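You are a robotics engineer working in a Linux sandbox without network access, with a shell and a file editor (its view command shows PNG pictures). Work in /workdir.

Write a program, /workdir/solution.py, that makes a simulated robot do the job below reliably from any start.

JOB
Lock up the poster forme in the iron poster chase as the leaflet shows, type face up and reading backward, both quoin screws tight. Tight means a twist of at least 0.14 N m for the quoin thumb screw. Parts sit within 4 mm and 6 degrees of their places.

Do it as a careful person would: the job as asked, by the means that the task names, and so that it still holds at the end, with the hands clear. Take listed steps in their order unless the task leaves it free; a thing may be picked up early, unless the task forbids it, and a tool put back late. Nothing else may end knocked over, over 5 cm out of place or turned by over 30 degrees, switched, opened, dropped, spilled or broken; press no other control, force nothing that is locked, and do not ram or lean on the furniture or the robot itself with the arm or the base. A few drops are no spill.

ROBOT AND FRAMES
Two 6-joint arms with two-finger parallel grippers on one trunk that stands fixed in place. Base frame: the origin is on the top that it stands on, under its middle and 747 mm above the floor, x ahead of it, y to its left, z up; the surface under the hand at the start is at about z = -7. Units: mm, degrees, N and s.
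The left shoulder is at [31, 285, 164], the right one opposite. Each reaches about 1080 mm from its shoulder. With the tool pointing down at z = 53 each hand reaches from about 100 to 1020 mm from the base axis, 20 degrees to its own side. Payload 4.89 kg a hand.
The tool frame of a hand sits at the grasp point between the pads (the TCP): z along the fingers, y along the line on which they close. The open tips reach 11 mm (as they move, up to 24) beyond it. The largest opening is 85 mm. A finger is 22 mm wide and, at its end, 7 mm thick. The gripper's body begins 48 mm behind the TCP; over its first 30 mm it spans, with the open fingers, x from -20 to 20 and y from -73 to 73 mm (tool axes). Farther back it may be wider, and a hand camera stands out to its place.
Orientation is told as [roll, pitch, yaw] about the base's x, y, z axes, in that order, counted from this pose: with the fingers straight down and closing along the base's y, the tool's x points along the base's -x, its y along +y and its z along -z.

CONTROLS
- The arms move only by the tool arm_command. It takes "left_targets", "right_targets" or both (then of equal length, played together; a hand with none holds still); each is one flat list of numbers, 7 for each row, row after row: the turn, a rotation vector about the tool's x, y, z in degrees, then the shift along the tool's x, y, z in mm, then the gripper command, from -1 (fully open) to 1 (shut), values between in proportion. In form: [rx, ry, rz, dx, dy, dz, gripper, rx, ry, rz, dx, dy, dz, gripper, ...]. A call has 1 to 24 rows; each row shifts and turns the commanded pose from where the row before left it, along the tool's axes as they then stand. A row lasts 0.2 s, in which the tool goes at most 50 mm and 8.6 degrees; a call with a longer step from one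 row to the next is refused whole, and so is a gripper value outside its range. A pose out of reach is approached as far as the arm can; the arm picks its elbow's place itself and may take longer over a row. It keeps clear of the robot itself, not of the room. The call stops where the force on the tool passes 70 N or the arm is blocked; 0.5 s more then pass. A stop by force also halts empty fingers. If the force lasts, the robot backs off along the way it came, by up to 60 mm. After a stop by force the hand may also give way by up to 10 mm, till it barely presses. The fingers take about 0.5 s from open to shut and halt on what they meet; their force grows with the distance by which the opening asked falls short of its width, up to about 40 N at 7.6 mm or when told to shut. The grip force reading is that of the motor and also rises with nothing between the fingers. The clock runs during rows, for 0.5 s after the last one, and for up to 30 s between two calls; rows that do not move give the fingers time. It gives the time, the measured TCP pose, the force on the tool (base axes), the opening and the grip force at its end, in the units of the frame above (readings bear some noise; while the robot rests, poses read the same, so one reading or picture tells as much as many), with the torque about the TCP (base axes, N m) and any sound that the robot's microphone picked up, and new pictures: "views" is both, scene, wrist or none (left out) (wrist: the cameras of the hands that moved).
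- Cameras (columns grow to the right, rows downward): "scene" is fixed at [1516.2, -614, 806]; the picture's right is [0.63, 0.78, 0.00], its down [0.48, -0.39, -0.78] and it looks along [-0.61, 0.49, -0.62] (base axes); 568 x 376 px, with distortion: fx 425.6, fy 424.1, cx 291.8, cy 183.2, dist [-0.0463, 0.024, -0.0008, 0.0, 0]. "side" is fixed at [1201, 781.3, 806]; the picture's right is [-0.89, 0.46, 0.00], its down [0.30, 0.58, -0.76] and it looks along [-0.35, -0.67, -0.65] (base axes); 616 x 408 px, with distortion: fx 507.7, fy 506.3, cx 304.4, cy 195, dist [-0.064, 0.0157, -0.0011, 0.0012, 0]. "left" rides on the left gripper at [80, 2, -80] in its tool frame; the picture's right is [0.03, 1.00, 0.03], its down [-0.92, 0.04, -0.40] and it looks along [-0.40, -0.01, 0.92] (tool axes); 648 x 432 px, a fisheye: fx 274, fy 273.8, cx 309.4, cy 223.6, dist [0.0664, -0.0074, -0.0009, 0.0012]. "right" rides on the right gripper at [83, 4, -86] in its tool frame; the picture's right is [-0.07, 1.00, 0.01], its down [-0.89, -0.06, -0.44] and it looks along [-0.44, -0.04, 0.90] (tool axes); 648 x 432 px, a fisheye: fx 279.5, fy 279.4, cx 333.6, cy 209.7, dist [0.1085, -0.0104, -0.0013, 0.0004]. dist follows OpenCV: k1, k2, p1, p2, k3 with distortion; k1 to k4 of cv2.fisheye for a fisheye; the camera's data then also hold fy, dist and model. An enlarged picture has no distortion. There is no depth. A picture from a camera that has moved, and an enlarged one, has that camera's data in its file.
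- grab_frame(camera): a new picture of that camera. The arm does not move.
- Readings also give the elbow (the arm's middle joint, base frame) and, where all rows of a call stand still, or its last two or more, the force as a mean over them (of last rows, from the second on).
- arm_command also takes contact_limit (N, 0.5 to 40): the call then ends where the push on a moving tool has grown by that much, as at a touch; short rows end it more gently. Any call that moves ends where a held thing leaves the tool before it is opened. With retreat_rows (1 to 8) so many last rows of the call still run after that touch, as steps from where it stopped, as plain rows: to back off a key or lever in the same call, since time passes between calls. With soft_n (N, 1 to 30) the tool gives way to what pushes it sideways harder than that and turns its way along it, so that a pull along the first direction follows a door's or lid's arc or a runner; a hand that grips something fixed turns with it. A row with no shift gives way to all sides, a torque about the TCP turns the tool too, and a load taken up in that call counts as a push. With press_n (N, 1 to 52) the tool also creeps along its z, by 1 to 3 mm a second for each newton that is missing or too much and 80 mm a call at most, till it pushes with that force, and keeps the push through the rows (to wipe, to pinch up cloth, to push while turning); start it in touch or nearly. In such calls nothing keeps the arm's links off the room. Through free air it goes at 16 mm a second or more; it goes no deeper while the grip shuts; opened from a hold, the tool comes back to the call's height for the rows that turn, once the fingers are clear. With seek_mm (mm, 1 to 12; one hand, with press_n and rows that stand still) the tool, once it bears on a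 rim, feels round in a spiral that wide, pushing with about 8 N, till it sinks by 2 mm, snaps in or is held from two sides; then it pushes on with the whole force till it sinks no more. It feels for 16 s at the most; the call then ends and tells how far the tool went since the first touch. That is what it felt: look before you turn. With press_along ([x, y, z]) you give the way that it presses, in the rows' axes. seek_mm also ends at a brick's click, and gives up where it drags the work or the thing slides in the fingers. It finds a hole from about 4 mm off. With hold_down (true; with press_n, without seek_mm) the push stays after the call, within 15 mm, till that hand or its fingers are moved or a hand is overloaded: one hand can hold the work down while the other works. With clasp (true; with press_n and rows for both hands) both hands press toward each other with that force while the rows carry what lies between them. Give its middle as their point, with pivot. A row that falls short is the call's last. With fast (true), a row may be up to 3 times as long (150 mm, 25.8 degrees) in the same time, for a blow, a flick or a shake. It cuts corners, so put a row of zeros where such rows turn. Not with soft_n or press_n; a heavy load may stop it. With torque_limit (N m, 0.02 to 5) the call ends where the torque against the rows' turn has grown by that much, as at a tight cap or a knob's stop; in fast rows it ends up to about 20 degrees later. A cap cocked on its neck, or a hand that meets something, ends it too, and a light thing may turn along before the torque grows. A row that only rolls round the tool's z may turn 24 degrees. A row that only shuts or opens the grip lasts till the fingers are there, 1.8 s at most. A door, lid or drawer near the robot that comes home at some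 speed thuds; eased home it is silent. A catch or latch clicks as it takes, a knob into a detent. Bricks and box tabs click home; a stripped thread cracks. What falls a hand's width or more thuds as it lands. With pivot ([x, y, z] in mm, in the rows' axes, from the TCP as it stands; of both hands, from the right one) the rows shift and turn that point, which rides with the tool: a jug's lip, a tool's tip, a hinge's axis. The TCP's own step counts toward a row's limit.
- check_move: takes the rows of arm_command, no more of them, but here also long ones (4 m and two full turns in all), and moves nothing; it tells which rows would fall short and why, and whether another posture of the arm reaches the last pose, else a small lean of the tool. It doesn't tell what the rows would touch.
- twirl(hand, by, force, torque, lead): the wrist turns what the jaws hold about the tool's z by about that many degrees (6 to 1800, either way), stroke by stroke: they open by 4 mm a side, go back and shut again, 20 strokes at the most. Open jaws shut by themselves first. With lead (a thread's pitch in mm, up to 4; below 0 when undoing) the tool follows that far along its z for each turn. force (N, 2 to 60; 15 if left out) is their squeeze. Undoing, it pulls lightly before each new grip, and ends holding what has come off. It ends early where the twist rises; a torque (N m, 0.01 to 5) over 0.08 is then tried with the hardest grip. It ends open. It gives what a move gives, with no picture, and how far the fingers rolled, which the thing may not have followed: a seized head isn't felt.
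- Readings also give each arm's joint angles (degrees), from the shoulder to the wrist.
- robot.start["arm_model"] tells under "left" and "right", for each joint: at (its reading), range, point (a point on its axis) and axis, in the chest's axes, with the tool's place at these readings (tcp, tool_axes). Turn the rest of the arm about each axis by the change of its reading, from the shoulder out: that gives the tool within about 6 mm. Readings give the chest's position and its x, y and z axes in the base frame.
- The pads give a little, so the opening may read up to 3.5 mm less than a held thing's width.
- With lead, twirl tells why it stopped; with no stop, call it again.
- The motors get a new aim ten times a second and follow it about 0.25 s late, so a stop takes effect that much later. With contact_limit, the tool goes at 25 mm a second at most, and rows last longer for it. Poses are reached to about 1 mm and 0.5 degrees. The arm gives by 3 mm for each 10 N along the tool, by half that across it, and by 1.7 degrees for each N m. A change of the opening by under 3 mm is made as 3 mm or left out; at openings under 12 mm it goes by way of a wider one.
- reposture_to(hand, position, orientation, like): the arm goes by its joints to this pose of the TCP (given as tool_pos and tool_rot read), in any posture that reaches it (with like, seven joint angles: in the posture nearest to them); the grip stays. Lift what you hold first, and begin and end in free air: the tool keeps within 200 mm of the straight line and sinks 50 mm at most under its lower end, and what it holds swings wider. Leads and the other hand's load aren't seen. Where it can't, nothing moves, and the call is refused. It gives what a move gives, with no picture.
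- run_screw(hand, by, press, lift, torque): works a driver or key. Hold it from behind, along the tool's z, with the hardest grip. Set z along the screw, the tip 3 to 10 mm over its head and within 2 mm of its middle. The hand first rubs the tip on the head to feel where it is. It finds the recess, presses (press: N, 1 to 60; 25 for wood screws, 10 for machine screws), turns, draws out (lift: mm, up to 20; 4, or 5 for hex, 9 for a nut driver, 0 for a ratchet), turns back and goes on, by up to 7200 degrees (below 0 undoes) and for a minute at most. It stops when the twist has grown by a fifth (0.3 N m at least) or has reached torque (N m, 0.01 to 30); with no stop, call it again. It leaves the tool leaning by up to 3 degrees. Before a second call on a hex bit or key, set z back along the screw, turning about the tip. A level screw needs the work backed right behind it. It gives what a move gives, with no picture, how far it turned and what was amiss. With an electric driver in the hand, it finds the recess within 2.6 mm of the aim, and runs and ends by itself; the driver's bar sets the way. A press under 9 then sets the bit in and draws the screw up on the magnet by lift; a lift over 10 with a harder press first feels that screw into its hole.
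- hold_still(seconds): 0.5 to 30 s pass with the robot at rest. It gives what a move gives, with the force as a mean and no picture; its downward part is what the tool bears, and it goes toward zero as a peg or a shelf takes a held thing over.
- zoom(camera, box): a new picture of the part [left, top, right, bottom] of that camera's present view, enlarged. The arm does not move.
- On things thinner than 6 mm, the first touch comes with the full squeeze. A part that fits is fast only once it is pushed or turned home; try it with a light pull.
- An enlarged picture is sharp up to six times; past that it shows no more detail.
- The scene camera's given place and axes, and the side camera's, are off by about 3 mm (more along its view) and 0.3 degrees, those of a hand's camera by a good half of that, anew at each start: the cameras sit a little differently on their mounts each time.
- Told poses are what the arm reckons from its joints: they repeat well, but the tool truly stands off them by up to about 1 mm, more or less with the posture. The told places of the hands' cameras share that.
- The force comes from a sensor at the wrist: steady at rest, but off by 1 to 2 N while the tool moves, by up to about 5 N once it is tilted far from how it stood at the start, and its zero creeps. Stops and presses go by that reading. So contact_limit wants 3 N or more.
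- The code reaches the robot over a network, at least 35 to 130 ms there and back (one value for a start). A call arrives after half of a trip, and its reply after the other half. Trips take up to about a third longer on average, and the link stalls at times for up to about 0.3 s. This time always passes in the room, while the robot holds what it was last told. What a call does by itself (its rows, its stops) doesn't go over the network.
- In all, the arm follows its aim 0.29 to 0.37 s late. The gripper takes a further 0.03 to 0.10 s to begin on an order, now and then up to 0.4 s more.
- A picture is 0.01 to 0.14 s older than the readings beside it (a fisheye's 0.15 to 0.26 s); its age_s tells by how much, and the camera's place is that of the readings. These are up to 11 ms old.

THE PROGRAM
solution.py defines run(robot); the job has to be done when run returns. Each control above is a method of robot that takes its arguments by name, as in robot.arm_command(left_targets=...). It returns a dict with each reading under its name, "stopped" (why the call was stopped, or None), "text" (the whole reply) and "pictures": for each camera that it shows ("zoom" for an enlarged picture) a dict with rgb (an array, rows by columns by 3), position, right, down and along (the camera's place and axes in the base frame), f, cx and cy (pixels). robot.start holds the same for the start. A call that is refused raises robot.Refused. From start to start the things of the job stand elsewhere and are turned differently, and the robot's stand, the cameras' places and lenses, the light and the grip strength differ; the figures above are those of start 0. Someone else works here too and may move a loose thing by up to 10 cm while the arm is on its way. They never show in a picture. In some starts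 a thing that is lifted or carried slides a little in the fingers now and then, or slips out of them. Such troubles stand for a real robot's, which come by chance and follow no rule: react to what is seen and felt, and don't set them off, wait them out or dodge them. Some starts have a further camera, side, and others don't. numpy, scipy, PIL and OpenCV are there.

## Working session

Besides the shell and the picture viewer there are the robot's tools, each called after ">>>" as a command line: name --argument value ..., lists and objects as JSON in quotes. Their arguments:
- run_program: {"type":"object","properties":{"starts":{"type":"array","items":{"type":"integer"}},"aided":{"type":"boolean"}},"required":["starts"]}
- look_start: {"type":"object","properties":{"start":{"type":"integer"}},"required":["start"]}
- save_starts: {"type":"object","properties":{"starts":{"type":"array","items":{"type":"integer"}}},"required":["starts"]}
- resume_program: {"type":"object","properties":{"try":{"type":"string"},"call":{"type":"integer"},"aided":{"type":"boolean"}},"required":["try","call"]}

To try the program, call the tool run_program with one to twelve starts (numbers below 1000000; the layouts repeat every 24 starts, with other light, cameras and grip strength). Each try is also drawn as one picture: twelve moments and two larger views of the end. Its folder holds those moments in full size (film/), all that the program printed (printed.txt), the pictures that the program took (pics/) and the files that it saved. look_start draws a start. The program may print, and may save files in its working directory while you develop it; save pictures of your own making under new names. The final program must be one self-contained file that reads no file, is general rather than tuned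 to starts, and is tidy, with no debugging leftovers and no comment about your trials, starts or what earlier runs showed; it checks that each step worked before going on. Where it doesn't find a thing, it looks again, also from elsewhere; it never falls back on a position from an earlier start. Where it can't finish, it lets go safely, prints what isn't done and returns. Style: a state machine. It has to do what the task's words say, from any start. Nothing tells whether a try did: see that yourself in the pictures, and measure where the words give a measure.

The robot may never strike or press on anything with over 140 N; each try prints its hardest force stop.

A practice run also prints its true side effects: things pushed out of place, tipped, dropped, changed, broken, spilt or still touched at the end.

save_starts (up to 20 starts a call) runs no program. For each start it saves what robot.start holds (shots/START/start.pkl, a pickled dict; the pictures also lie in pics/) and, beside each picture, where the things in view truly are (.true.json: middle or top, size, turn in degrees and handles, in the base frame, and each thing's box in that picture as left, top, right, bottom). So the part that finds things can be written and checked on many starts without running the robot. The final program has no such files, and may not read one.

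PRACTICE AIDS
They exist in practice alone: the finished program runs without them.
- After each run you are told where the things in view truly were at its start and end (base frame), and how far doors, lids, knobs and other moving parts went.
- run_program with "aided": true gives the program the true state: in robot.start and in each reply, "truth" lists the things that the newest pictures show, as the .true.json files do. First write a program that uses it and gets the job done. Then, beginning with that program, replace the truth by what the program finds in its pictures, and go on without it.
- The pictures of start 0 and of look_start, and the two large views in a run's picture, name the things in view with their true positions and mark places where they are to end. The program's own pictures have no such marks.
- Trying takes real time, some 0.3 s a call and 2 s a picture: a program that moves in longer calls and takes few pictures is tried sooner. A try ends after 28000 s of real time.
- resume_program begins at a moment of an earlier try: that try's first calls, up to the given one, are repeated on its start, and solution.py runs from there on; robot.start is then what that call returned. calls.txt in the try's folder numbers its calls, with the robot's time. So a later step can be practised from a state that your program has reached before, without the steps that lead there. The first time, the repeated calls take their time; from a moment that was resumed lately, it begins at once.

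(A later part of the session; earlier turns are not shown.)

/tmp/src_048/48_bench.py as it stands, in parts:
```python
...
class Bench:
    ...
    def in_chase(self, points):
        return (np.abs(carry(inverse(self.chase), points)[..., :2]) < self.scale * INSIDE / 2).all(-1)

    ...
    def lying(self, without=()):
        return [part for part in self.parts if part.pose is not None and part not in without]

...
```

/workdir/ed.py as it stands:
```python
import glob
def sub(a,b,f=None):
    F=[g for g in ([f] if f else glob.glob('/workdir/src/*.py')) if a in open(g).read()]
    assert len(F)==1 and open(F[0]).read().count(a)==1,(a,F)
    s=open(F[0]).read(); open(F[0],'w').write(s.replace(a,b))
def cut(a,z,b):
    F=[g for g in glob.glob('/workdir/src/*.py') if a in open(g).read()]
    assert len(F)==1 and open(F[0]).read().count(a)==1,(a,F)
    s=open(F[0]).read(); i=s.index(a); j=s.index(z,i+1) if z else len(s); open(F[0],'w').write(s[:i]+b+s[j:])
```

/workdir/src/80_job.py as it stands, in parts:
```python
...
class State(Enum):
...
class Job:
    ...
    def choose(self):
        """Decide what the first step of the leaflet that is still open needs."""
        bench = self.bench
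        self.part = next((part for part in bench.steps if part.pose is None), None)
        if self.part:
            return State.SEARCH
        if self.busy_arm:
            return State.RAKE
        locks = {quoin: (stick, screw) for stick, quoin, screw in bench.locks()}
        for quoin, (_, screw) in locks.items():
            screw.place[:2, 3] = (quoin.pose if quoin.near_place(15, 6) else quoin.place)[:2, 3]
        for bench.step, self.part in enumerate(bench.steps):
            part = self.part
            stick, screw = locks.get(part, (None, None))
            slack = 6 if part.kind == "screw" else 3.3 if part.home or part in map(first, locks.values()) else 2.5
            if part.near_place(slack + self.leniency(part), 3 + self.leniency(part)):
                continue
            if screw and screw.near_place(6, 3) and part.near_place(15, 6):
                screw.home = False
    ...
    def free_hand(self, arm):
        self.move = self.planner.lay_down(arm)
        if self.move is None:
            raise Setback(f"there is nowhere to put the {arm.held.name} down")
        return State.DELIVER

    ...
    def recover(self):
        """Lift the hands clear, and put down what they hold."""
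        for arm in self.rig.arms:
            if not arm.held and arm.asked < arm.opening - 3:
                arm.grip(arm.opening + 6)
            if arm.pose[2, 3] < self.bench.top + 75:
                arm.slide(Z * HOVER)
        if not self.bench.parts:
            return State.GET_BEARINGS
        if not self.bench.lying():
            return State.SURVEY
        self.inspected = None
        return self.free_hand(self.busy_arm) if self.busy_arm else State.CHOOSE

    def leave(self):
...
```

```bash
cd /workdir; cat src/70_skills.py; cat src/50_rig.py
```

```text
# ----------------------------------------------------------------------------
# Handling a part: taking it, putting it down, pushing it, screwing it tight
# ----------------------------------------------------------------------------
TIGHT, TWIST = 0.14, 0.22
TWIRL = 240  # degrees, after which the hand is set over the screw anew


class Hands:
    def __init__(self, planner):
        self.planner, self.rig, self.bench = planner, planner.rig, planner.bench

    def look_at(self, arm, part, play=5.0):
        """Find a part closely from where the hand is; if it isn't where it was, it is forgotten."""
        view = self.rig.look(arm, surroundings(part, part.pose))
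        if self.bench.shows(view, part) and not self.bench.confirm([view], part, play):
            raise Setback(f"the {part.name} is not where it was")

    def pick(self, arm, part, grasp):
        self.rig.go(arm, shift(Z * HOVER) @ part.pose @ grasp.pose, min(grasp.width + 35, WIDE))
        expected = part.pose
        self.look_at(arm, part)
        if norm(turn_between(expected, part.pose)) > 30 or norm((part.pose - expected)[:3, 3]) > 20:
            raise Setback(f"the {part.name} does not lie as it was thought to", 0.3)
        spare = next((spare for spare in ((10, 7, 5) if any(grasp.lean) else (18, 12, 8, 5))
                      if self.planner.costs(arm, part, [part.pose], [grasp], spare + 1, 2)[0, 0] < np.inf), None)
        if spare is None:
            raise Setback(f"there is no room round the {part.name}")
        tool = part.pose @ grasp.pose
        arm.asked = grasp.width + spare
        across = (part.pose @ grasp.squared.pose)[:3, 1]
        arm.settle(shift(unit(Z - across[2] * across) * (np.ptp(part.hull.points(1e3)[:, 2]) + 6)) @ tool, 0.7)
        if arm.feel_to(tool, 5, 4):
            raise Setback(f"the fingers met something beside the {part.name}")
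        self.shut(arm, part, grasp, tool @ inverse(grasp.squared.pose))
        arm.slide(Z * HOVER, 14)
        self.study_hold(arm)

    def shut(self, arm, part, grasp, pose):
        """Shut the jaws on a part that is at this pose between them."""
        arm.grip(grasp.width + 3)
        arm.grip(grasp.width - 10)
        print('  grip',f([grasp.width,arm.opening,arm.read('finger_force')]),'err',f(arm.pose[:3,3]-(pose@grasp.squared.pose)[:3,3]),'F',f(arm.force),'lean',f(norm(np.array(grasp.lean,float)),0))#D
        if not -4.5 < arm.opening - grasp.width < 2 + norm(np.array(grasp.lean)) / 6:
            part.forget()
            raise Setback(f"the jaws did not shut on the {part.name}")
        arm.held, arm.hold = part, inverse(arm.pose) @ pose
        arm.gripped, part.home = min(arm.opening, grasp.width), False

    def study_hold(self, arm):
        """See how the part lies in the jaws; tells whether the picture shows that."""
        part, pads = arm.held, shift(Z * (tip_reach(arm.opening) - PAD_DEPTH))
        view = self.rig.look(arm, surroundings(part, arm.pose @ arm.hold), at_load=True)
        shape, tries = part.shape.at(inverse(pads) @ arm.hold), []
        overhangs = norm(shape.hull.pose[:3, 3]) > 22
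        guesses = [(play, bonus, arm.pose @ pads) for play, bonus in ((1, 0.08), (3, 0), (7, 0))]
        if overhangs:
            guesses += [(7, -0.05, arm.pose @ pads @ turn(Y * pitch)) for pitch in (-16, 16)]
        if part.kind in GLYPHS:
            guesses += [(7, -0.03, shift(Z * -14) @ arm.pose @ pads)]
        for play, bonus, moved in guesses:
            rough, fine = dict(x=play, z=0.8 * play), dict(x=0.7, y=0.7)
            if overhangs:
                rough.update(ry=1.3 * play)
            if part.kind != "screw":
                fine.update(ry=1, rx=1, rz=1.5)
            for spans in (rough, fine):
                moved, _, support = fit([view], shape, moved, spans)
            tries.append((support + bonus, inverse(arm.pose) @ moved @ inverse(pads) @ arm.hold))
        dump('hold',view,part,arm.pose@pads,inverse(pads)@arm.hold); before=arm.hold#D
        support, hold = max(tries, key=first)
        d=inverse(pads)@hold@inverse(before)@pads; print('  hold',f(d[:3,3]),'r',f(turn_between(np.eye(4),d)),f([t[0] for t in tries],2))#D
        if support > 0.4:
            arm.hold = hold
        return support > 0.4

    def let_go(self, arm, spare=5.0):
        part, arm.held = arm.held, None
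        part.pose = self.bench.settled(part, arm.pose @ arm.hold)
        arm.grip(arm.opening + spare)
        arm.slide(Z * HOVER, 10)

    def carry_over(self, arm, goal, height=HOVER, exactly=True):
        """Bring the held part over a pose, allowing for how it lies in the jaws."""
        above = shift(Z * height) @ goal
        self.rig.go(arm, above @ inverse(arm.hold))
        if not self.study_hold(arm) and exactly:
            raise Setback(f"the {arm.held.name} lies askew in the jaws")
        self.rig.make_sure_of_room(arm, [above, goal] @ inverse(arm.hold))
        arm.settle(above @ inverse(arm.hold))

    def lower(self, arm, goal, beyond=3.0):
        """Lower the held part until it bears; returns how far it stayed over its goal."""
        def height():
            return (arm.pose @ arm.hold)[2, 3] - goal[2, 3]

        if not arm.feel_to(shift(Z * 3) @ goal @ inverse(arm.hold), 4, 4):
            arm.feel(Z * -(height() + beyond), 3, 1.2)
        print('  lowered',f(height()),'off',f(carry(inverse(goal),(arm.pose@arm.hold)[:3,3])),'F',f(arm.force))#D
        return height()

    def put_aside(self, move):
        self.carry_over(move.arm, move.goal, exactly=False)
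        height = self.lower(move.arm, move.goal, 9)
        if height > 13:
            self.planner.blocked.append(move.part.shape.hull.grown(15).at(move.goal))
            raise Setback(f"something is in the way of the {move.part.name}")
        self.let_go(move.arm, 12)
        if height > 6:
            self.look_at(move.arm, move.part)

    def hand_over(self, move):
        giver, part, taker, grasp = move.arm, move.part, move.onward.arm, move.onward.grasp
        self.carry_over(giver, move.goal, 0, exactly=False)
        pose = giver.pose @ giver.hold
        taker.asked = grasp.width + 20
        self.rig.drive(taker, taker.linkage.postures(pose @ grasp.pose @ shift(Z * -STANDOFF))[0])
        if taker.feel_to(pose @ grasp.pose, 4, 4):
            taker.straight(taker.pose @ shift(Z * -STANDOFF))
            raise Setback(f"the {taker.name} hand did not get round the {part.name}")
        self.shut(taker, part, grasp, pose)
        giver.held = None
        giver.grip(giver.opening + 20)
        giver.straight(giver.pose @ shift(Z * -STANDOFF))
        self.study_hold(taker)

    def put_in(self, move):
        arm, part, setting = move.arm, move.part, move.setting
        for nudge in setting.nudges:
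            goal = shift(part.place[:3, :2] @ nudge) @ move.goal
            self.carry_over(arm, goal, HOVER - setting.drop)
            if not (arm.feel_to(goal @ inverse(arm.hold)) if setting.drop else self.lower(arm, goal) > 5):
                break
            arm.slide(Z * 20)
        else:
            raise Setback(f"the {part.name} does not go down into the chase")
        if setting.slid:
            arm.slide(Z * 1.0)
            arm.feel(part.place[:3, 0] * -(1.5 + nudge[0]), 3, 1.0)
            print('  slid',f(carry(inverse(part.place),(arm.pose@arm.hold)[:3,3])),'F',f(arm.force))#D
        self.let_go(arm)
        self.look_at(arm, part, 3)

    def seat(self, move):
        """Stand a screw in its boss, where it sinks as far as the thread."""
        arm, part = move.arm, move.part
        self.carry_over(arm, move.goal, 14)
        if self.lower(arm, move.goal, 10) > -5:
            arm.play([arm.pose] * 3, press_n=4, seek_mm=3, press_along=(-arm.pose[2, :3]).tolist())
        sunk = carry(inverse(part.place), (arm.pose @ arm.hold)[:3, 3])
        print('  sunk',f(sunk))#D
        if not -11 < sunk[2] < -4.5 or norm(sunk[:2]) > 6:
            raise Setback("the screw did not enter its hole")
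        self.let_go(arm, 12)
        part.pose = part.place @ shift(Z * -self.bench.scale * FREE_DEPTH)
        self.look_at(arm, part, 3)

    def tighten(self, part, quoin):
        """Slide a quoin home by its screw, run the screw down, and try it with more than the twist asked for."""
        pitch, lowest = self.bench.scale * PITCH, part.place[2, 3] - self.bench.scale * STEM
        arm, grasp = self.planner.turning_hold(part, flat(*quoin.place[:2, 3], lowest, heading(part.pose[:, 0])))
        self.rig.go(arm, shift(Z * HOVER) @ part.pose @ grasp.pose, grasp.width + 25)
        self.look_at(arm, part, 3)
        arm.asked = grasp.width + 10
        arm.settle(shift(Z * 16) @ part.pose @ grasp.pose)
        if arm.feel_to(part.pose @ grasp.pose):
            raise Setback("the fingers met something beside the screw")
        way = quoin.place[:3, 0] * (quoin.place[:3, 0] @ (quoin.place - part.pose)[:3, 3])
        if norm(way) > 2:
            arm.grip(grasp.width - 10)
            arm.feel(way, 6, 1.0)
            arm.grip(grasp.width + 10)
            part.pose = shift(way) @ part.pose
        quoin.pose = quoin.place
        for _ in range(16):
            stopped = arm.call("twirl", hand=arm.name, by=TWIRL, torque=TWIST, lead=pitch)["stopped"]
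            print('  twirl',stopped and stopped[:20],arm.readings.get('fingers rolled'),f((arm.pose-part.pose@grasp.pose)[:3,3]),f(arm.posture[3:5]),arm.opening)#D
            part.pose = shift(Z * max(-pitch * TWIRL / 360, lowest - part.pose[2, 3])) @ part.pose
            arm.grip(grasp.width + 10)
            arm.settle(part.pose @ grasp.pose, 0.8)
            if stopped and self.bears_twist(arm, grasp.width):
                part.pose, part.home = shift(Z * (lowest - part.pose[2, 3])) @ part.pose, True
                break
        arm.slide(Z * HOVER)
        if not part.home:
            part.forget()
            raise Setback("the screw does not come tight")

    def bears_twist(self, arm, width):
        """Whether the screw between the jaws resists a twist safely over the one that counts as tight."""
        def twist():
            return np.mean([arm.call("hold_still", seconds=0.5)[f"{arm.name}_moment"][2] for _ in range(2)])

        slack, found = twist(), 0.0
        arm.grip(width - 10)
        for _ in range(14 * (arm.opening > width - 4.5)):
            arm.play([arm.pose @ turn(Z * 1.0)])
            found = twist() - slack
            print('  twist',f(found,3),f(arm.posture[5]),arm.opening)#D
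            if found > (TIGHT + TWIST) / 2:
                break
        arm.grip(width + 10)
        return found > (TIGHT + TWIST) / 2

    def push(self, part, way, short, arm, pose, opening, length):
        """Push a part in the chase until it bears, or until it is `short` of its place."""
        self.rig.go(arm, shift(Z * HOVER) @ pose, opening)
        arm.settle(shift(Z * 24) @ pose, 0.6)
        if arm.feel_to(pose, 4, 3):
            raise Setback(f"the fingers met something behind the {part.name}")
        start = arm.pose
        touched = arm.feel(way * (length - short if short else length + 3), 6, 1.6)
        print('  pushed',touched,'open',opening,f([length,way@(arm.pose-start)[:3,3]]),'F',f(arm.force))#D
        part.pose = shift(way * (way @ (part.place - part.pose)[:3, 3] - short)) @ part.pose
        part.home = touched or not short
        arm.slide(way * -min(way @ (arm.pose - start)[:3, 3], 7), 4)
        arm.slide(Z * HOVER)
        arm.grip(60)
        self.look_at(arm, part, 3)

    def drag(self, part, arm, pose, way):
        """Draw a part a little way with the finger tips on its top."""
        self.rig.go(arm, shift(Z * HOVER) @ pose, 0.0)
        arm.settle(shift(Z * 22) @ pose, 0.6)
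        arm.feel(Z * -27, 3, 1.2)
        pressing = dict(press_n=6, press_along=(-arm.pose[2, :3]).tolist())
        arm.play([shift(max(share, 0) * way) @ arm.pose for share in np.linspace(-0.4, 1, 15)], **pressing)
        print('  dragged',f((arm.pose-pose)[:3,3]),'F',f(arm.force))#D
        part.pose = shift(way) @ part.pose
        arm.slide(Z * HOVER)
        arm.grip(60)

    def sweep(self, stroke):
        """Make a stroke with the rake or the shut fingers; where the part has gone is then to be seen."""
        arm, part, start = stroke.arm, stroke.part, stroke.start
        if arm.held:
            rake = start @ arm.hold
            self.carry_over(arm, rake, exactly=False)
            start = rake @ inverse(arm.hold)
        else:
            self.rig.go(arm, shift(Z * HOVER) @ start, 0.0)
        expected = part.middle
        self.look_at(arm, part)
        start = shift(part.middle - expected) @ start
        if arm.feel_to(start, 3, 4) and arm.pose[2, 3] > start[2, 3] + 6.5:
            raise Setback(f"something is in the way beside the {part.name}")
        arm.feel(stroke.way, 10, 5)
        print('  swept',part.kind,arm.name,arm.held and arm.held.kind,f([stroke.gain,norm(stroke.way)],0),'err',f(arm.pose[:3,3]-start[:3,3]-stroke.way),'to',f([*stroke.end[:2,3],heading(stroke.end[:,0])],0))#D
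        arm.slide(unit(stroke.way) * -6, 4)
        part.pose = stroke.end
        part.forget()
        arm.slide(Z * HOVER)


# ----------------------------------------------------------------------------
# Both arms and the cameras at the bench: getting about and taking pictures
# ----------------------------------------------------------------------------
def ball_points(centre, radius):
    return centre + radius * np.array([toward(yaw) for yaw in range(0, 360, 30)])


def surroundings(part, pose):
    """What a close picture of a part takes in; a screw's is wider, so that its knurls don't show."""
    box = part.shape.hull.at(pose)
    return np.vstack([box.grown(12).points(1e3), ball_points(box.pose[:3, 3], 130 if part.kind == "screw" else 70)])


class Rig:
    def __init__(self, robot, bench):
        self.robot, self.bench = robot, bench
        readings = dict(robot.start)
        self.arms = [Arm(robot, name, readings) for name in ("right", "left")]
        self.fixed = [name for name in ("scene", "side") if name in robot.start["pictures"]]

    def other(self, arm):
        return self.arms[arm is self.arms[0]]

    def space(self, arm, without=()):
        """The room that this arm has while the other one is parked."""
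        other = self.other(arm)
        return Space(arm.linkage, [TRUNK, *self.bench.tall()], self.bench.low([arm.held, *without]), self.bench.top,
                     other.balls(other.parked))

    def make_sure_of_room(self, arm, poses):
        if self.space(arm).arm_room(arm.linkage.postures(poses), arm.asked).min() < -3:
            raise Setback(f"the {arm.name} arm has no room where it is to go")

    def go(self, arm, pose, opening=None):
        """Take the hand through free air to a pose; the other arm makes way first."""
        arm.asked = arm.asked if opening is None else opening
        self.make_sure_of_room(arm, pose)
        other = self.other(arm)
        if norm((other.posture - other.parked) * EFFORT) > 30:
            self.drive(other, other.parked)
        self.drive(arm, arm.linkage.postures(pose)[0])

    def drive(self, arm, posture):
        """Take an arm to a posture, past the other one as it stands."""
        other, opening = self.other(arm), max(arm.opening, arm.asked)
        space = replace(self.space(arm), other=other.balls(other.posture))
        routes = (space.route(arm.posture, posture, opening, arm.load, effort) for effort in (1, 2, 3))
        route = next((route for route in routes if route is not None), None)
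        if route is None:
            raise Setback(f"the {arm.name} arm has no free way")
        stopped = arm.travel(route)
        if stopped:
            raise Setback(f"the {arm.name} arm was stopped: {stopped}", 4)

    def viewpoints(self, arm, centre, distance, without=()):
        """Poses from which the hand's camera sees a point, and how good each is (lower is better)."""
        out = unit((centre - arm.linkage.shoulder) * [1, 1, 0])
        sight = arm.mount[:3, 3] + distance * unit(Z - 0.2 * X)
        choices = lattice([0, 8, 16, 24, 32, 40, -12, -24, -36], range(0, 360, 15)).reshape(-1, 2)
        poses = np.array([shift(centre) @ turn(np.cross(out, Z) * tilt) @ turn(Z * yaw) @ DOWN @ shift(-sight)
                          for tilt, yaw in choices])
        space, postures, opening = self.space(arm, without), arm.linkage.postures(poses), max(arm.opening, 0)
        free = space.arm_room(postures, opening) > 12
        free[free] = space.tip_room(poses[free], [*fingers(opening), *arm.load]) > 10
        eyes = (poses @ arm.mount)[:, :3, 3]
        for box in space.tall:
            free &= ~box.grown(12).hides(centre + 15 * Z, eyes) | (box.distance(centre + 15 * Z) < 22)
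        slant = np.degrees(np.arccos(unit(eyes - centre)[:, 2]))
        costs = np.abs(choices[:, 0]) / 2 + slant + norm((postures - arm.posture) * EFFORT) / 40 + awkwardness(postures)
        return poses[free], costs[free]

    def zoom(self, camera, whole, points):
        """An enlarged picture of those of the points that lie in the camera's whole view."""
        pixels = whole.project(np.reshape(points, (-1, 3)))
        middle = np.clip((pixels.min(0) + pixels.max(0)) / 2, 25, whole.size - 25)
        half = np.maximum(np.ptp(pixels, axis=0) / 2, 24)
        box = [*np.maximum(middle - half, 0), *np.minimum(middle + half, whole.size - 1)]
        return self.arms[0].call("zoom", camera=camera, box=[int(side) for side in box])["pictures"]["zoom"]

    def look(self, arm, points, at_load=False):
        """An enlarged picture of the points from where the hand is."""
        arm.play([arm.pose])
        arm.lens.pose = arm.pose @ arm.mount
        view = arm.view(self.zoom(arm.name, arm.lens, points))
        view.screens += [*self.bench.screens(), *(box.grown(2).at(arm.pose) for box in arm.load if not at_load)]
        return view

    def look_around(self, arm):
        """The whole view of a hand's camera."""
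        arm.play([arm.pose])
        view = arm.view(arm.call("grab_frame", camera=arm.name)["pictures"][arm.name])
        view.screens += self.bench.screens()
        return view

    def visit(self, centre, radius, distance, arms=None, shun=(), all_round=False):
        """Take a hand over a point for a picture, away from the eyes of the views to shun; None if it can't be.

        To see the point all round, the hand is also rolled otherwise than it was for those views.
        """
        offers = []
        for arm in arms or self.arms:
            for stretch in (1, 1.25, 1.6, 2.1, 2.8, 0.8):
                for pose, cost in zip(*self.viewpoints(arm, centre, stretch * distance)):
                    likeness = sum(max(0, 110 - norm((pose @ arm.mount)[:3, 3] - view.eye)) for view in shun)
                    likeness += sum(50 * pose[:3, 0] @ view.tool[:3, 0] for view in shun if all_round)
                    offers.append((cost + 45 * abs(np.log(stretch)) + likeness, arm, pose))
        if not offers:
            return None
        _, arm, pose = min(offers, key=lambda offer: offer[0])
        self.go(arm, pose)
        return self.look(arm, ball_points(centre, radius))
```

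```bash
cd /workdir; cat src/48_bench.py; cat src/45_arm.py; cat probes/common.py probes/full.py
```

```text
# ----------------------------------------------------------------------------
# What is known of the things on the bench
# ----------------------------------------------------------------------------
FORME = [["beech stick"], "TNIRP", ["rule"], "ELAS", ["beech stick"], ["quoin"]]
PLAY, WITHIN_A_PUSH = 0.1, 25.0


class Bench:
    def __init__(self):
        self.chase, self.scale = np.eye(4), 1.0
        self.cards, self.parts = [], []
        self.extent = np.empty((0, 2))
        self.step = 0  # the index of the first part that is not in its place

    @property
    def top(self):
        return self.chase[2, 3] - self.scale * PLATE_THICKNESS

    @property
    def plate(self):
        """The room over the chase's plate."""
        return Box.standing(*self.scale * PLATE, -PLATE_THICKNESS, 60).at(self.chase)

    def lay_out(self):
        """List the parts in the leaflet's order, each with its place in the chase."""
        self.parts = []
        (left, head), rows = self.scale * INSIDE / 2 * [-1, 1], []

        def add(kind, x, y, z=0.0, yaw=0.0):
            self.parts.append(Part(kind, SHAPES[kind].scaled(self.scale), place=self.chase @ flat(x, y, z, yaw)))

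        for row in FORME:
            right = left
            for kind in row:
                width, depth, _ = self.scale * SHAPES[kind].size + PLAY
                rows.append((kind, right + width / 2, head - depth / 2))
                right += width
            head -= depth
        right = left + self.scale * SHAPES["rule"].size[0] + 4 * PLAY
        stick = self.scale * SHAPES["side stick"].size[1]
        bosses = [(rows[-1][1] + 1.2, (head + depth - self.scale * INSIDE[1] / 2) / 2), ((right + stick - left) / 2, 0)]
        for entry in rows[:-1]:
            add(*entry)
        add("side stick", right + stick / 2, 0, yaw=90)
        add("quoin", *bosses[0])
        add("quoin", *bosses[1], yaw=90)
        for boss in bosses:
            add("screw", *boss, self.scale * BOSS_TOP)
        self.parts.append(Part("block", SHAPES["block"].scaled(self.scale)))

    @property
    def steps(self):
        return [part for part in self.parts if part.place is not None]

    def locks(self):
        """For the foot and the side: the stick, the quoin behind it and the quoin's screw."""
        return [self.steps[-6::2], self.steps[-5::2]]

    def screens(self):
        return [one.solids[0] for one in self.cards]

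    def tall(self):
        """The cards, with room at their sides, and their struts; the leaflet needs room above it too."""
        boxes = []
        for face, _, *struts in (one.solids for one in self.cards):
            extra = 13.5 * Z * (face.pose[:3, 2] @ self.chase[:3, 1] > 0)
            boxes += [Box(face.pose @ shift(extra), face.half + extra + 12 * Y), *struts]
        return boxes

    def fixtures(self):
        """The chase, the cards' feet, and the space behind the cards, where other work lies."""
        behind = Box.between([-450, 335, -20], [450, 650, 150])
        feet = [one.solids[1].at(shift(Z * (self.top + 2 - one.solids[1].pose[2, 3]))) for one in self.cards]
        return [*(box.at(self.chase) for box in (*CHASE.scaled(self.scale).solids, behind)), *feet]

    def note_extent(self):
        """The bench's top reaches at least as far as things have been seen to lie on it."""
        boxes = [CHASE.solids[-1].at(self.chase), *(one.solids[1] for one in self.cards)]
        corners = [box.points(1e4)[:, :2] for box in (*boxes, *(part.hull for part in self.lying()))]
        corners = np.vstack([self.extent, *corners])
        self.extent = np.array([corners.min(0), corners.max(0)])

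    def supports(self, points):
        """Which points are known to lie over the bench."""
        return ((points[..., :2] > self.extent[0]) & (points[..., :2] < self.extent[1])).all(-1)

    def in_chase(self, points):
        return (np.abs(carry(inverse(self.chase), points)[..., :2]) < self.scale * INSIDE / 2).all(-1)

    def ground(self, points):
        """The height of the bench, the chase's bed or the type that is set, under each point."""
        heights = np.where(self.in_chase(points), self.chase[2, 3], self.top)
        for part in self.lying(self.parts[self.step:]):
            if part.kind in (*GLYPHS, "rule"):
                over = part.hull.grown(1e3 * Z).distance(points) < 2
                heights = np.where(over, part.pose[2, 3] + part.shape.size[2], heights)
        return heights

    def settled(self, part, pose):
        """The pose in which a part comes to lie when it is let go."""
        part = Part(part.kind, part.shape, pose)
        stand = pose @ inverse(part.rest)
        return flat(*part.middle[:2], self.ground(part.middle), heading(stand[:, 0])) @ part.rest

    def neighbours(self, part):
        return [box.grown(-0.7) for box in self.low([part]) if box.distance(part.middle) < 110]

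    def shows(self, view, part, share=0.3):
        """Whether enough of a part's top is in sight."""
        top = part.shape.at(part.rest).upper_half().points
        return view.sees(carry(part.pose @ inverse(part.rest), top)).mean() > share

    def confirm(self, views, part, play):
        """Refine a part's pose by the views, or forget it if they don't bear it out."""
        rest, near = part.rest, self.neighbours(part)
        score, pose = weigh(views, part, rest, part.pose @ inverse(rest), play, near)
        guesses = [(0, 8), (0, 15)]
        if part.shape.size[0] > 100 and not self.in_chase(part.middle):
            guesses += [(lengthwise, 12) for lengthwise in range(-96, 97, 24) if lengthwise]
        for lengthwise, wider in guesses:
            if score < CLEAR:
                rival, moved = weigh(views, part, rest, part.pose @ shift(X * lengthwise) @ inverse(rest), wider, near)
                if rival > max(score + 0.05, BELIEVABLE) + 0.07 * bool(lengthwise):
                    score, pose = rival, moved
        dump('see',views[-1],part,part.pose,[(b.pose,b.half) for b in near])#D
        if part.kind == "screw" and not part.near_place(20, 3):
            rival, tipped = weigh_screw(views, part, pose, (pose @ inverse(rest))[2, 3], near)
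            if rival > max(score + 0.07, CLEAR - 0.09):
                score, pose = rival, tipped
        if part.kind in ("N", "S") and not self.in_chase(part.middle):
            rival, spun = weigh(views, part, rest, pose @ inverse(rest) @ turn(Z * 180), 1, near)
            part.lead += score - rival
            print('  lead',f([score,rival,part.lead],2))#D
            if part.lead < 0:
                score, pose, part.lead = rival, spun, -part.lead
        print('  see',part.kind,f(score,2),'moved',f((pose-part.pose)[:2,3]),f(turn_between(part.pose,pose)[2]),'at',f(carry(inverse(part.place),pose[:3,3])[:2]) if part.place is not None else '')#D
        if not look_alike(views, part, pose, score, self.parts, near) and score > BELIEVABLE - 0.1:
            part.pose = pose
        else:
            part.forget()
        return part.pose is not None

    def take_stock(self, views, spot, held):
        """Check the parts that the views show round a spot, and look there for those that are lost."""
        for part in self.lying(held):
            clear = [view for view in views if self.shows(view, part, 0.9)]
            if clear and not self.in_chase(part.middle) and norm(part.middle - spot) < 170:
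                self.confirm(clear, part, 5)
        for _, quoin, screw in self.locks():
            if screw.pose is None and quoin.near_place(15, 6):
                seats = (quoin.pose @ shift(Z * self.scale * (BOSS_TOP - depth)) for depth in (FREE_DEPTH, 10, STEM))
                score, pose = max((weigh(views, screw, np.eye(4), seat) for seat in seats), key=first)
                screw.pose = pose if score > CLEAR else None
        chart = Chart(views, spot - 230, spot + 230, 1.5)
        identify(chart, self.parts, self.top, self.low(held), FACES)
        bed = self.chase[2, 3]
        taken = [box for box in self.low(held) if box.pose[2, 3] > bed]
        identify(chart, self.parts, bed, taken, FACES, self.in_chase(chart.points(bed)))
        chart = Chart(views, spot - 170, spot + 170, 1.5)
        for part in self.steps:
            if part.pose is None and part.last_seen is not None and len(views) > 1:
                part.pose = find_perched(chart, part, self.top, self.low(held))

    def check_forme(self, views):
        """Refine the poses of the parts in the chase; two views also show if one rides on its neighbours."""
        for part in self.lying(self.covered()):
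            if self.in_chase(part.middle) and self.confirm(views, part, 3) and len(views) > 1 and part.kind != "screw":
                near, rest = self.neighbours(part), part.rest
                level = weigh(views, part, rest, part.pose @ inverse(rest), 1, near)[0]
                score, pose = weigh_perched(views, part, part.pose, 5, near)
                if score>level+0.06 and abs(pose[2,3]-part.pose[2,3])>2: print('  rides?',part.kind,f([level,score],2),f(pose[2,3]-part.pose[2,3]),f(norm(views[0].eye-views[1].eye),0))#D
                if score > max(level + 0.1, CLEAR) and pose[2, 3] > part.pose[2, 3] + 5:
                    part.pose = pose

    def lying(self, without=()):
        return [part for part in self.parts if part.pose is not None and part not in without]

    def loose(self, without=()):
        """The parts of the forme that have not been brought to their places yet."""
        done = [part for index, part in enumerate(self.steps)
                if part.near_place(WITHIN_A_PUSH if index <= self.step else 6, 8)]
        return [part for part in self.lying([*without, *done]) if part.place is not None]

    def covered(self):
        """The parts that have a loose one lying on top of them."""
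        return [part for part in self.lying() for other in self.loose([part])
                if other.middle[2] > part.middle[2] + 10 and other.hull.meets(part.hull.at(shift(Z * 12)))]

    def crowding(self, part):
        """The loose parts round this one, the nearest first."""
        distances = {other: part.hull.distance(other.hull.points(10)).min() for other in self.loose([part])}
        return [other for other in sorted(distances, key=distances.get) if distances[other] < 110]

    def low(self, without=()):
        return [*self.fixtures(), *(box for part in self.lying(without) for box in part.boxes())]


# ----------------------------------------------------------------------------
# One arm of the robot
# ----------------------------------------------------------------------------
class Setback(Exception):
    """A step did not work; the weight tells how much of the job's patience that uses up."""

    def __init__(self, message, weight=1.0):
        super().__init__(message)
        self.weight = weight


class Arm:
    def __init__(self, robot, name, readings):
        self.robot, self.name, self.readings = robot, name, readings
        self.linkage = Linkage(1 if name == "left" else -1)
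        self.asked, self.parked = WIDE, PARKED
        self.held, self.hold, self.gripped = None, None, 0.0
        self.correction, self.offset = np.eye(4), np.zeros(3)
        self.lens = View(robot.start["pictures"][name])
        self.mount = inverse(self.pose) @ self.lens.told

    def read(self, what):
        return np.array(self.readings[f"{self.name}_{what}"], float)

    @property
    def pose(self):
        roll, pitch, yaw = self.read("tool_rot")
        return flat(*(self.read("tool_pos") - self.offset), yaw) @ turn(Y * pitch) @ turn(X * roll) @ DOWN

    @property
    def posture(self):
        return self.linkage.postures(self.pose)[0]

    @property
    def opening(self):
        return float(self.read("opening"))

    @property
    def force(self):
        return self.read("contact_force")

    @property
    def load(self):
        return self.held.boxes(self.hold) if self.held else []

    def balls(self, posture):
        upper, lower = self.linkage.body(posture[None])
        load = [np.insert(box.points(30), 3, 0, 1) for box in self.load]
        hand = placed_balls(self.linkage.poses(posture), np.vstack([hand_balls(WIDE), *load]))
        return np.hstack([upper[:, ::2], lower[:, ::2], hand])[0]

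    def call(self, control, **arguments):
        try:
            reply = getattr(self.robot, control)(**arguments)
        except self.robot.Refused as refusal:
            raise Setback(f"{control} was refused: {refusal}") from None
        self.readings.update(reply)
        return reply

    def play(self, poses, **options):
        """Send the tool through the poses, one for each row. Returns why it was stopped, if it was."""
        rows = [[*turn_between(one, other), *(inverse(one) @ other)[:3, 3], 1 - 2 * self.asked / WIDE]
                for one, other in zip([self.pose, *poses], poses)]
        for index in range(0, len(rows), 24):
            targets = {f"{self.name}_targets": np.ravel(rows[index:index + 24]).tolist()}
            stopped = self.call("arm_command", **targets, **options)["stopped"]
            if self.held and self.opening < self.gripped - 3.5:
                part, self.held = self.held, None
                part.pose = self.pose @ self.hold
                part.forget()
                raise Setback(f"the {part.name} has slipped out of the jaws")
            if stopped and "blocked" in stopped:
                raise Setback(f"the {self.name} arm was blocked", 5)
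            if stopped:
                return stopped
        return None

    def straight(self, goal, stride=12.0, **options):
        start = self.pose
        way, spin = goal[:3, 3] - start[:3, 3], turn_between(start, goal)
        count = int(max(norm(way) / stride, norm(spin) / min(stride, 7))) + 1
        shares = np.arange(1, count + 1) / count
        return self.play([shift(share * way) @ start @ turn(share * spin) for share in shares], **options)

    def slide(self, way, stride=12.0, **options):
        return self.straight(shift(way) @ self.pose, stride, **options)

    def feel(self, way, force=3.0, stride=2.5):
        """Move gently; tells whether the tool met something."""
        return bool(self.slide(way, stride, contact_limit=force))

    def feel_to(self, goal, force=3.0, stride=2.5):
        """Move gently to where a pose is; tells whether the tool was held up on the way."""
        self.feel((goal - self.pose)[:3, 3], force, stride)
        return norm((goal - self.pose)[:3, 3]) > 3

    def settle(self, goal, tolerance=0.4):
        for _ in range(3):
            if norm(goal[:3, 3] - self.pose[:3, 3]) < tolerance and norm(turn_between(self.pose, goal)) < 0.4:
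                break
            if self.straight(goal):
                raise Setback(f"the {self.name} hand was held up")

    def travel(self, postures):
        poses = self.linkage.poses(postures)
        costs = [max(norm(other[:3, 3] - one[:3, 3]) / 42, norm(turn_between(one, other)) / 7.5, 1e-6)
                 for one, other in zip(poses, poses[1:])]
        progress = np.cumsum([0, *costs])
        pace = np.cumsum([0.5, *np.ones(int(progress[-1])), 0.5])
        rows = np.column_stack([np.interp(pace / pace[-1] * progress[-1], progress, column) for column in postures.T])
        return self.play(self.linkage.poses(rows))

    def grip(self, opening):
        self.asked = float(np.clip(opening, 0, WIDE))
        self.play([self.pose] * 2)

    def view(self, picture):
        view = View(picture, self.screens())
        view.arm, view.tool = self, shift(self.offset) @ self.pose
        self.correct(view)
        return view

    def correct(self, view):
        view.pose = shift(-self.offset) @ view.tool @ self.correction @ inverse(view.tool) @ view.told

    def screens(self):
        """The parts of the gripper that stand in its camera's view."""
        opening = max(self.opening, 0)
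        links = [Box.between([-21, side * (opening / 2 - 1), tip_reach(opening) - 34], [21, side * 78, -110])
                 for side in (-1, 1)]
        boxes = [*(box.grown(1.5) for box in fingers(opening)), *links, Box.between([-36, -50, -48], [36, 50, -150])]
        return [box.at(self.pose) for box in boxes]


import pickle,time
def pack(v): return dict(picture={**v.picture,'rgb':cv2.imencode('.png',v.picture['rgb'])[1]},tool=v.tool,pose=v.pose,screens=[(b.pose,b.half) for b in v.screens])
def f(x,n=1): return ' '.join(f'{v:.{n}f}' for v in np.ravel(x))
def snapshot(job):
    b=job.bench
    return dict(chase=b.chase,scale=b.scale,cards=[([(x.pose,x.half) for x in c.solids],c.edges) for c in b.cards],parts=[(p.kind,p.pose) for p in b.parts],arms=[(a.correction,a.offset) for a in job.rig.arms],beside=[(a.linkage.beside,a.parked) for a in job.rig.arms],home=[p.home for p in b.parts],extent=b.extent,places=[p.place for p in b.parts],seen=[p.last_seen for p in b.parts])
def restore(job,d):
    b=job.bench; b.chase,b.scale=d['chase'],d['scale']; b.cards=[Shape([Box(*x) for x in s],e) for s,e in d['cards']]
    b.cards=b.cards[:2]; b.lay_out()
    for p,(k,q) in zip(b.parts,d['parts']): p.pose=q
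    b.extent=d.get('extent',b.extent); b.note_extent()
    for p,h,q,s in zip(b.parts,d.get('home',[]),d.get('places',[]),d.get('seen',[])): p.home,p.place,p.last_seen=h,q,s
    for a,(c,o) in zip(job.rig.arms,d['arms']): a.correction,a.offset=c,o
    for a,(c,o) in zip(job.rig.arms,d.get('beside',[])): a.linkage.beside,a.parked=c,o
import builtins,traceback
_log=open('log.txt','w') if __name__!='solution' else None
def print(*a): builtins.print(*a,file=_log,flush=True)
say=builtins.print
def run(robot):
    try: main(robot)
    except Exception as e:
        print(traceback.format_exc()); say('EXC',repr(e)[:150])
if 'STATE' in globals():
    _init=Job.__init__
    def _resumed(self,robot):
        pics={}
        for c in ('scene','left','right'): pics.update(robot.grab_frame(camera=c)['pictures'])
        robot.start={**robot.hold_still(seconds=0.5),'pictures':pics}; _init(self,robot); _n[0]=CALL+4
    Job.__init__=_resumed
_S={}; _n=[0]
def note(job,state):
    if job.bench.parts: _S[_n[0]]=snapshot(job); pickle.dump(_S,open('S.pkl','wb'))
    if state.name not in('CHOOSE','DELIVER','FETCH'): print(f'[{_n[0]}]',state.name,job.part and job.part.kind,'t',job.rig.arms[0].readings['t'])
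_call=Arm.call
def _counted(self,control,**a):
    _n[0]+=1; r=_call(self,control,**a)
    x=' '.join(l for l in r['text'].split('\n') if not l.startswith(('left_','right_','chest','t:','left j','right j','hardest','stops so')))
    if 'leant' in x or r['stopped'] and 'contact' not in r['stopped'] and 'as was asked' not in r['stopped']: print('  !!',_n[0],x[:200])
    if control not in('zoom','grab_frame'): builtins.print(_n[0],self.name,control,f(self.pose[:3,3]),'P',f(self.posture,0),'F',f(self.force),'o',self.opening,x,file=_log2,flush=True)
    return r
_log2=open('calls2.txt','w') if _log else None
def dump(tag,view,part,*rest):
    with open('dump.pkl','ab') as o: pickle.dump((tag,_n[0],{**pack(view),'picture':{**view.picture,'rgb':cv2.imencode('.jpg',view.picture['rgb'],[1,97,cv2.IMWRITE_JPEG_SAMPLING_FACTOR,cv2.IMWRITE_JPEG_SAMPLING_FACTOR_444])[1]}},part.kind,*rest),o)
Arm.call=_counted
def main(robot):
    job=Job(robot)
    if 'STATE' in globals(): restore(job,pickle.loads(STATE)); job.run(State.CHOOSE)
    else: job.run()
```

```bash
cd /workdir; cat > e.py <<'EOF'
from ed import *
sub('''        """Lift the hands clear, and put down what they hold."""''','''        """Lift the hands clear, put down what they hold, and look the forme over if the trouble was there."""''')
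sub('''        return self.free_hand(self.busy_arm) if self.busy_arm else State.CHOOSE
''','''        if self.busy_arm:
            return self.free_hand(self.busy_arm)
        in_forme = self.part in self.bench.lying() and self.bench.in_chase(self.part.middle)
        return State.INSPECT if in_forme else State.CHOOSE
''')
EOF
python e.py; export OMP_NUM_THREADS=1 OPENBLAS_NUM_THREADS=1; cat t_job.py | head -120
```

```text
from off import *
import off
from multiprocessing import Pool
cv2.setNumThreads(1)
off.note=off.say=lambda *a:None; off.STRETCH=float(os.environ.get("ST",off.STRETCH))
def pickworld(s):
    G=[os.path.basename(g) for g in sorted(glob.glob('runs/03[56]_*')+glob.glob('runs/04[0-6]*')) if int(g.split('start')[1])%24==s%24 and 'calibrated' in open(g+'/log.txt').read(1200)]
    k=s//24%(len(G)+1)
    if not k: return world(s%24)
    S=pickle.load(open(f'runs/{G[k-1]}/S.pkl','rb')); return world(s%24,next(S[n] for n in sorted(S) if sum(q is not None for _,q in S[n]['parts'])>10))
def one(s):
    job=pickworld(s); b=job.bench; out=[]; t0=time.time(); rng=np.random.default_rng(s); P=job.planner
    off.print=lambda *a: out.append('<'+a[0][:60]+'>') if a[0].startswith(('Set','Not')) else None
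    def scatter(p,c,r):
        while True:
            T=flat(*(c[:2]+rng.uniform(.4,1)*r*toward(rng.uniform(0,360))[:2]),b.top,rng.uniform(0,360) if p.pose is None else heading(p.pose[:,0])+rng.uniform(-20,20))
            if not any(p.shape.hull.grown(8).at(T).meets(x) for x in b.low([p])+BASES) and min(norm(T[:2,3]-[60,y]) for y in(420,-420))<1075: p.pose=T; return
    for p in b.steps:
        if p.pose is None: scatter(p,carry(b.chase,[400,-40,0]),150)
    if s>=24:
        for i in rng.choice(17,3,replace=False): scatter(b.steps[i],b.steps[i].middle,90)
    b.note_extent()
    class H:
        def pick(s,arm,p,g): arm.held,arm.hold,arm.gripped=p,inverse(g.squared.pose),g.width; out.append(p.kind[:2]+':'+arm.name[0]+'~'*any(g.lean))
        def put_aside(s,m): m.arm.held=None; m.part.pose=m.goal; out[-1]+='b' if b.in_chase(m.part.middle) else '_'
        def put_in(s,m):
            m.arm.held=None; m.part.pose=b.settled(m.part,shift(1.*m.setting.slid*m.part.place[:3,0])@m.goal); out.pop()
        def hand_over(s,m): m.arm.held=None; out.append('HAND'); s.pick(m.onward.arm,m.part,m.onward.grasp)
        def seat(s,m): m.arm.held=None; m.part.pose=m.part.place@shift(-7*Z); out.pop()
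        def tighten(s,p,q):
            a,g=P.turning_hold(p,p.place@shift(-13.5*Z)); out.extend([f'<tilt {g.cost}>']*(g.cost>0))
            p.home=True
        def push(s,p,way,short,*a): p.pose=shift(way*(way@(p.place-p.pose)[:3,3]-short))@p.pose; p.home=not short
        def look_at(s,*a): pass
        def drag(s,p,arm,pose,way): p.pose=shift(way)@p.pose; out.append("drag")
        def sweep(s,k):
            p=k.part; p.pose=k.end; c=p.middle
            for _ in range(20):
                a=(2+.05*norm(k.way))*(3 if rng.random()<.15 else 1); T=flat(*(c[:2]+a*rng.normal(size=2)),0,a*rng.normal())@shift(-c*[1,1,0])@k.end
                if not any(p.shape.hull.at(T).meets(x) for x in b.low([p,k.arm.held])): p.pose=T; break
            out.append(f'({k.part.kind[:2]}{k.gain:.0f})')
    job.hands=H(); job.raking_from=int(os.environ.get("RF",job.raking_from))
    def inspect(): job.inspected=job.part.kind if job.part else 'all'; return State.CHOOSE
    job.inspect=inspect; job.leave=lambda:State.END; job.recover=lambda:job.free_hand(job.busy_arm) if job.busy_arm else State.CHOOSE; off.PATIENCE=15
    job.run(State.CHOOSE); ok=all(p.near_place(4,6) for p in b.steps)
    print(s,'ok' if ok else 'FAIL',f(time.time()-t0,0),' '.join(out)[:400],flush=True)
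    if not ok: cv2.imwrite(f'v/rake{s}.png',plot(job,[p for p in b.loose() if not P.in_reach(p,p.pose)])); pickle.dump([p.pose for p in b.parts],open(f'v/fail{s}.pkl','wb'))
with Pool(2) as P: P.map(one,[int(a) for a in sys.argv[1:]] or range(24),1)
```

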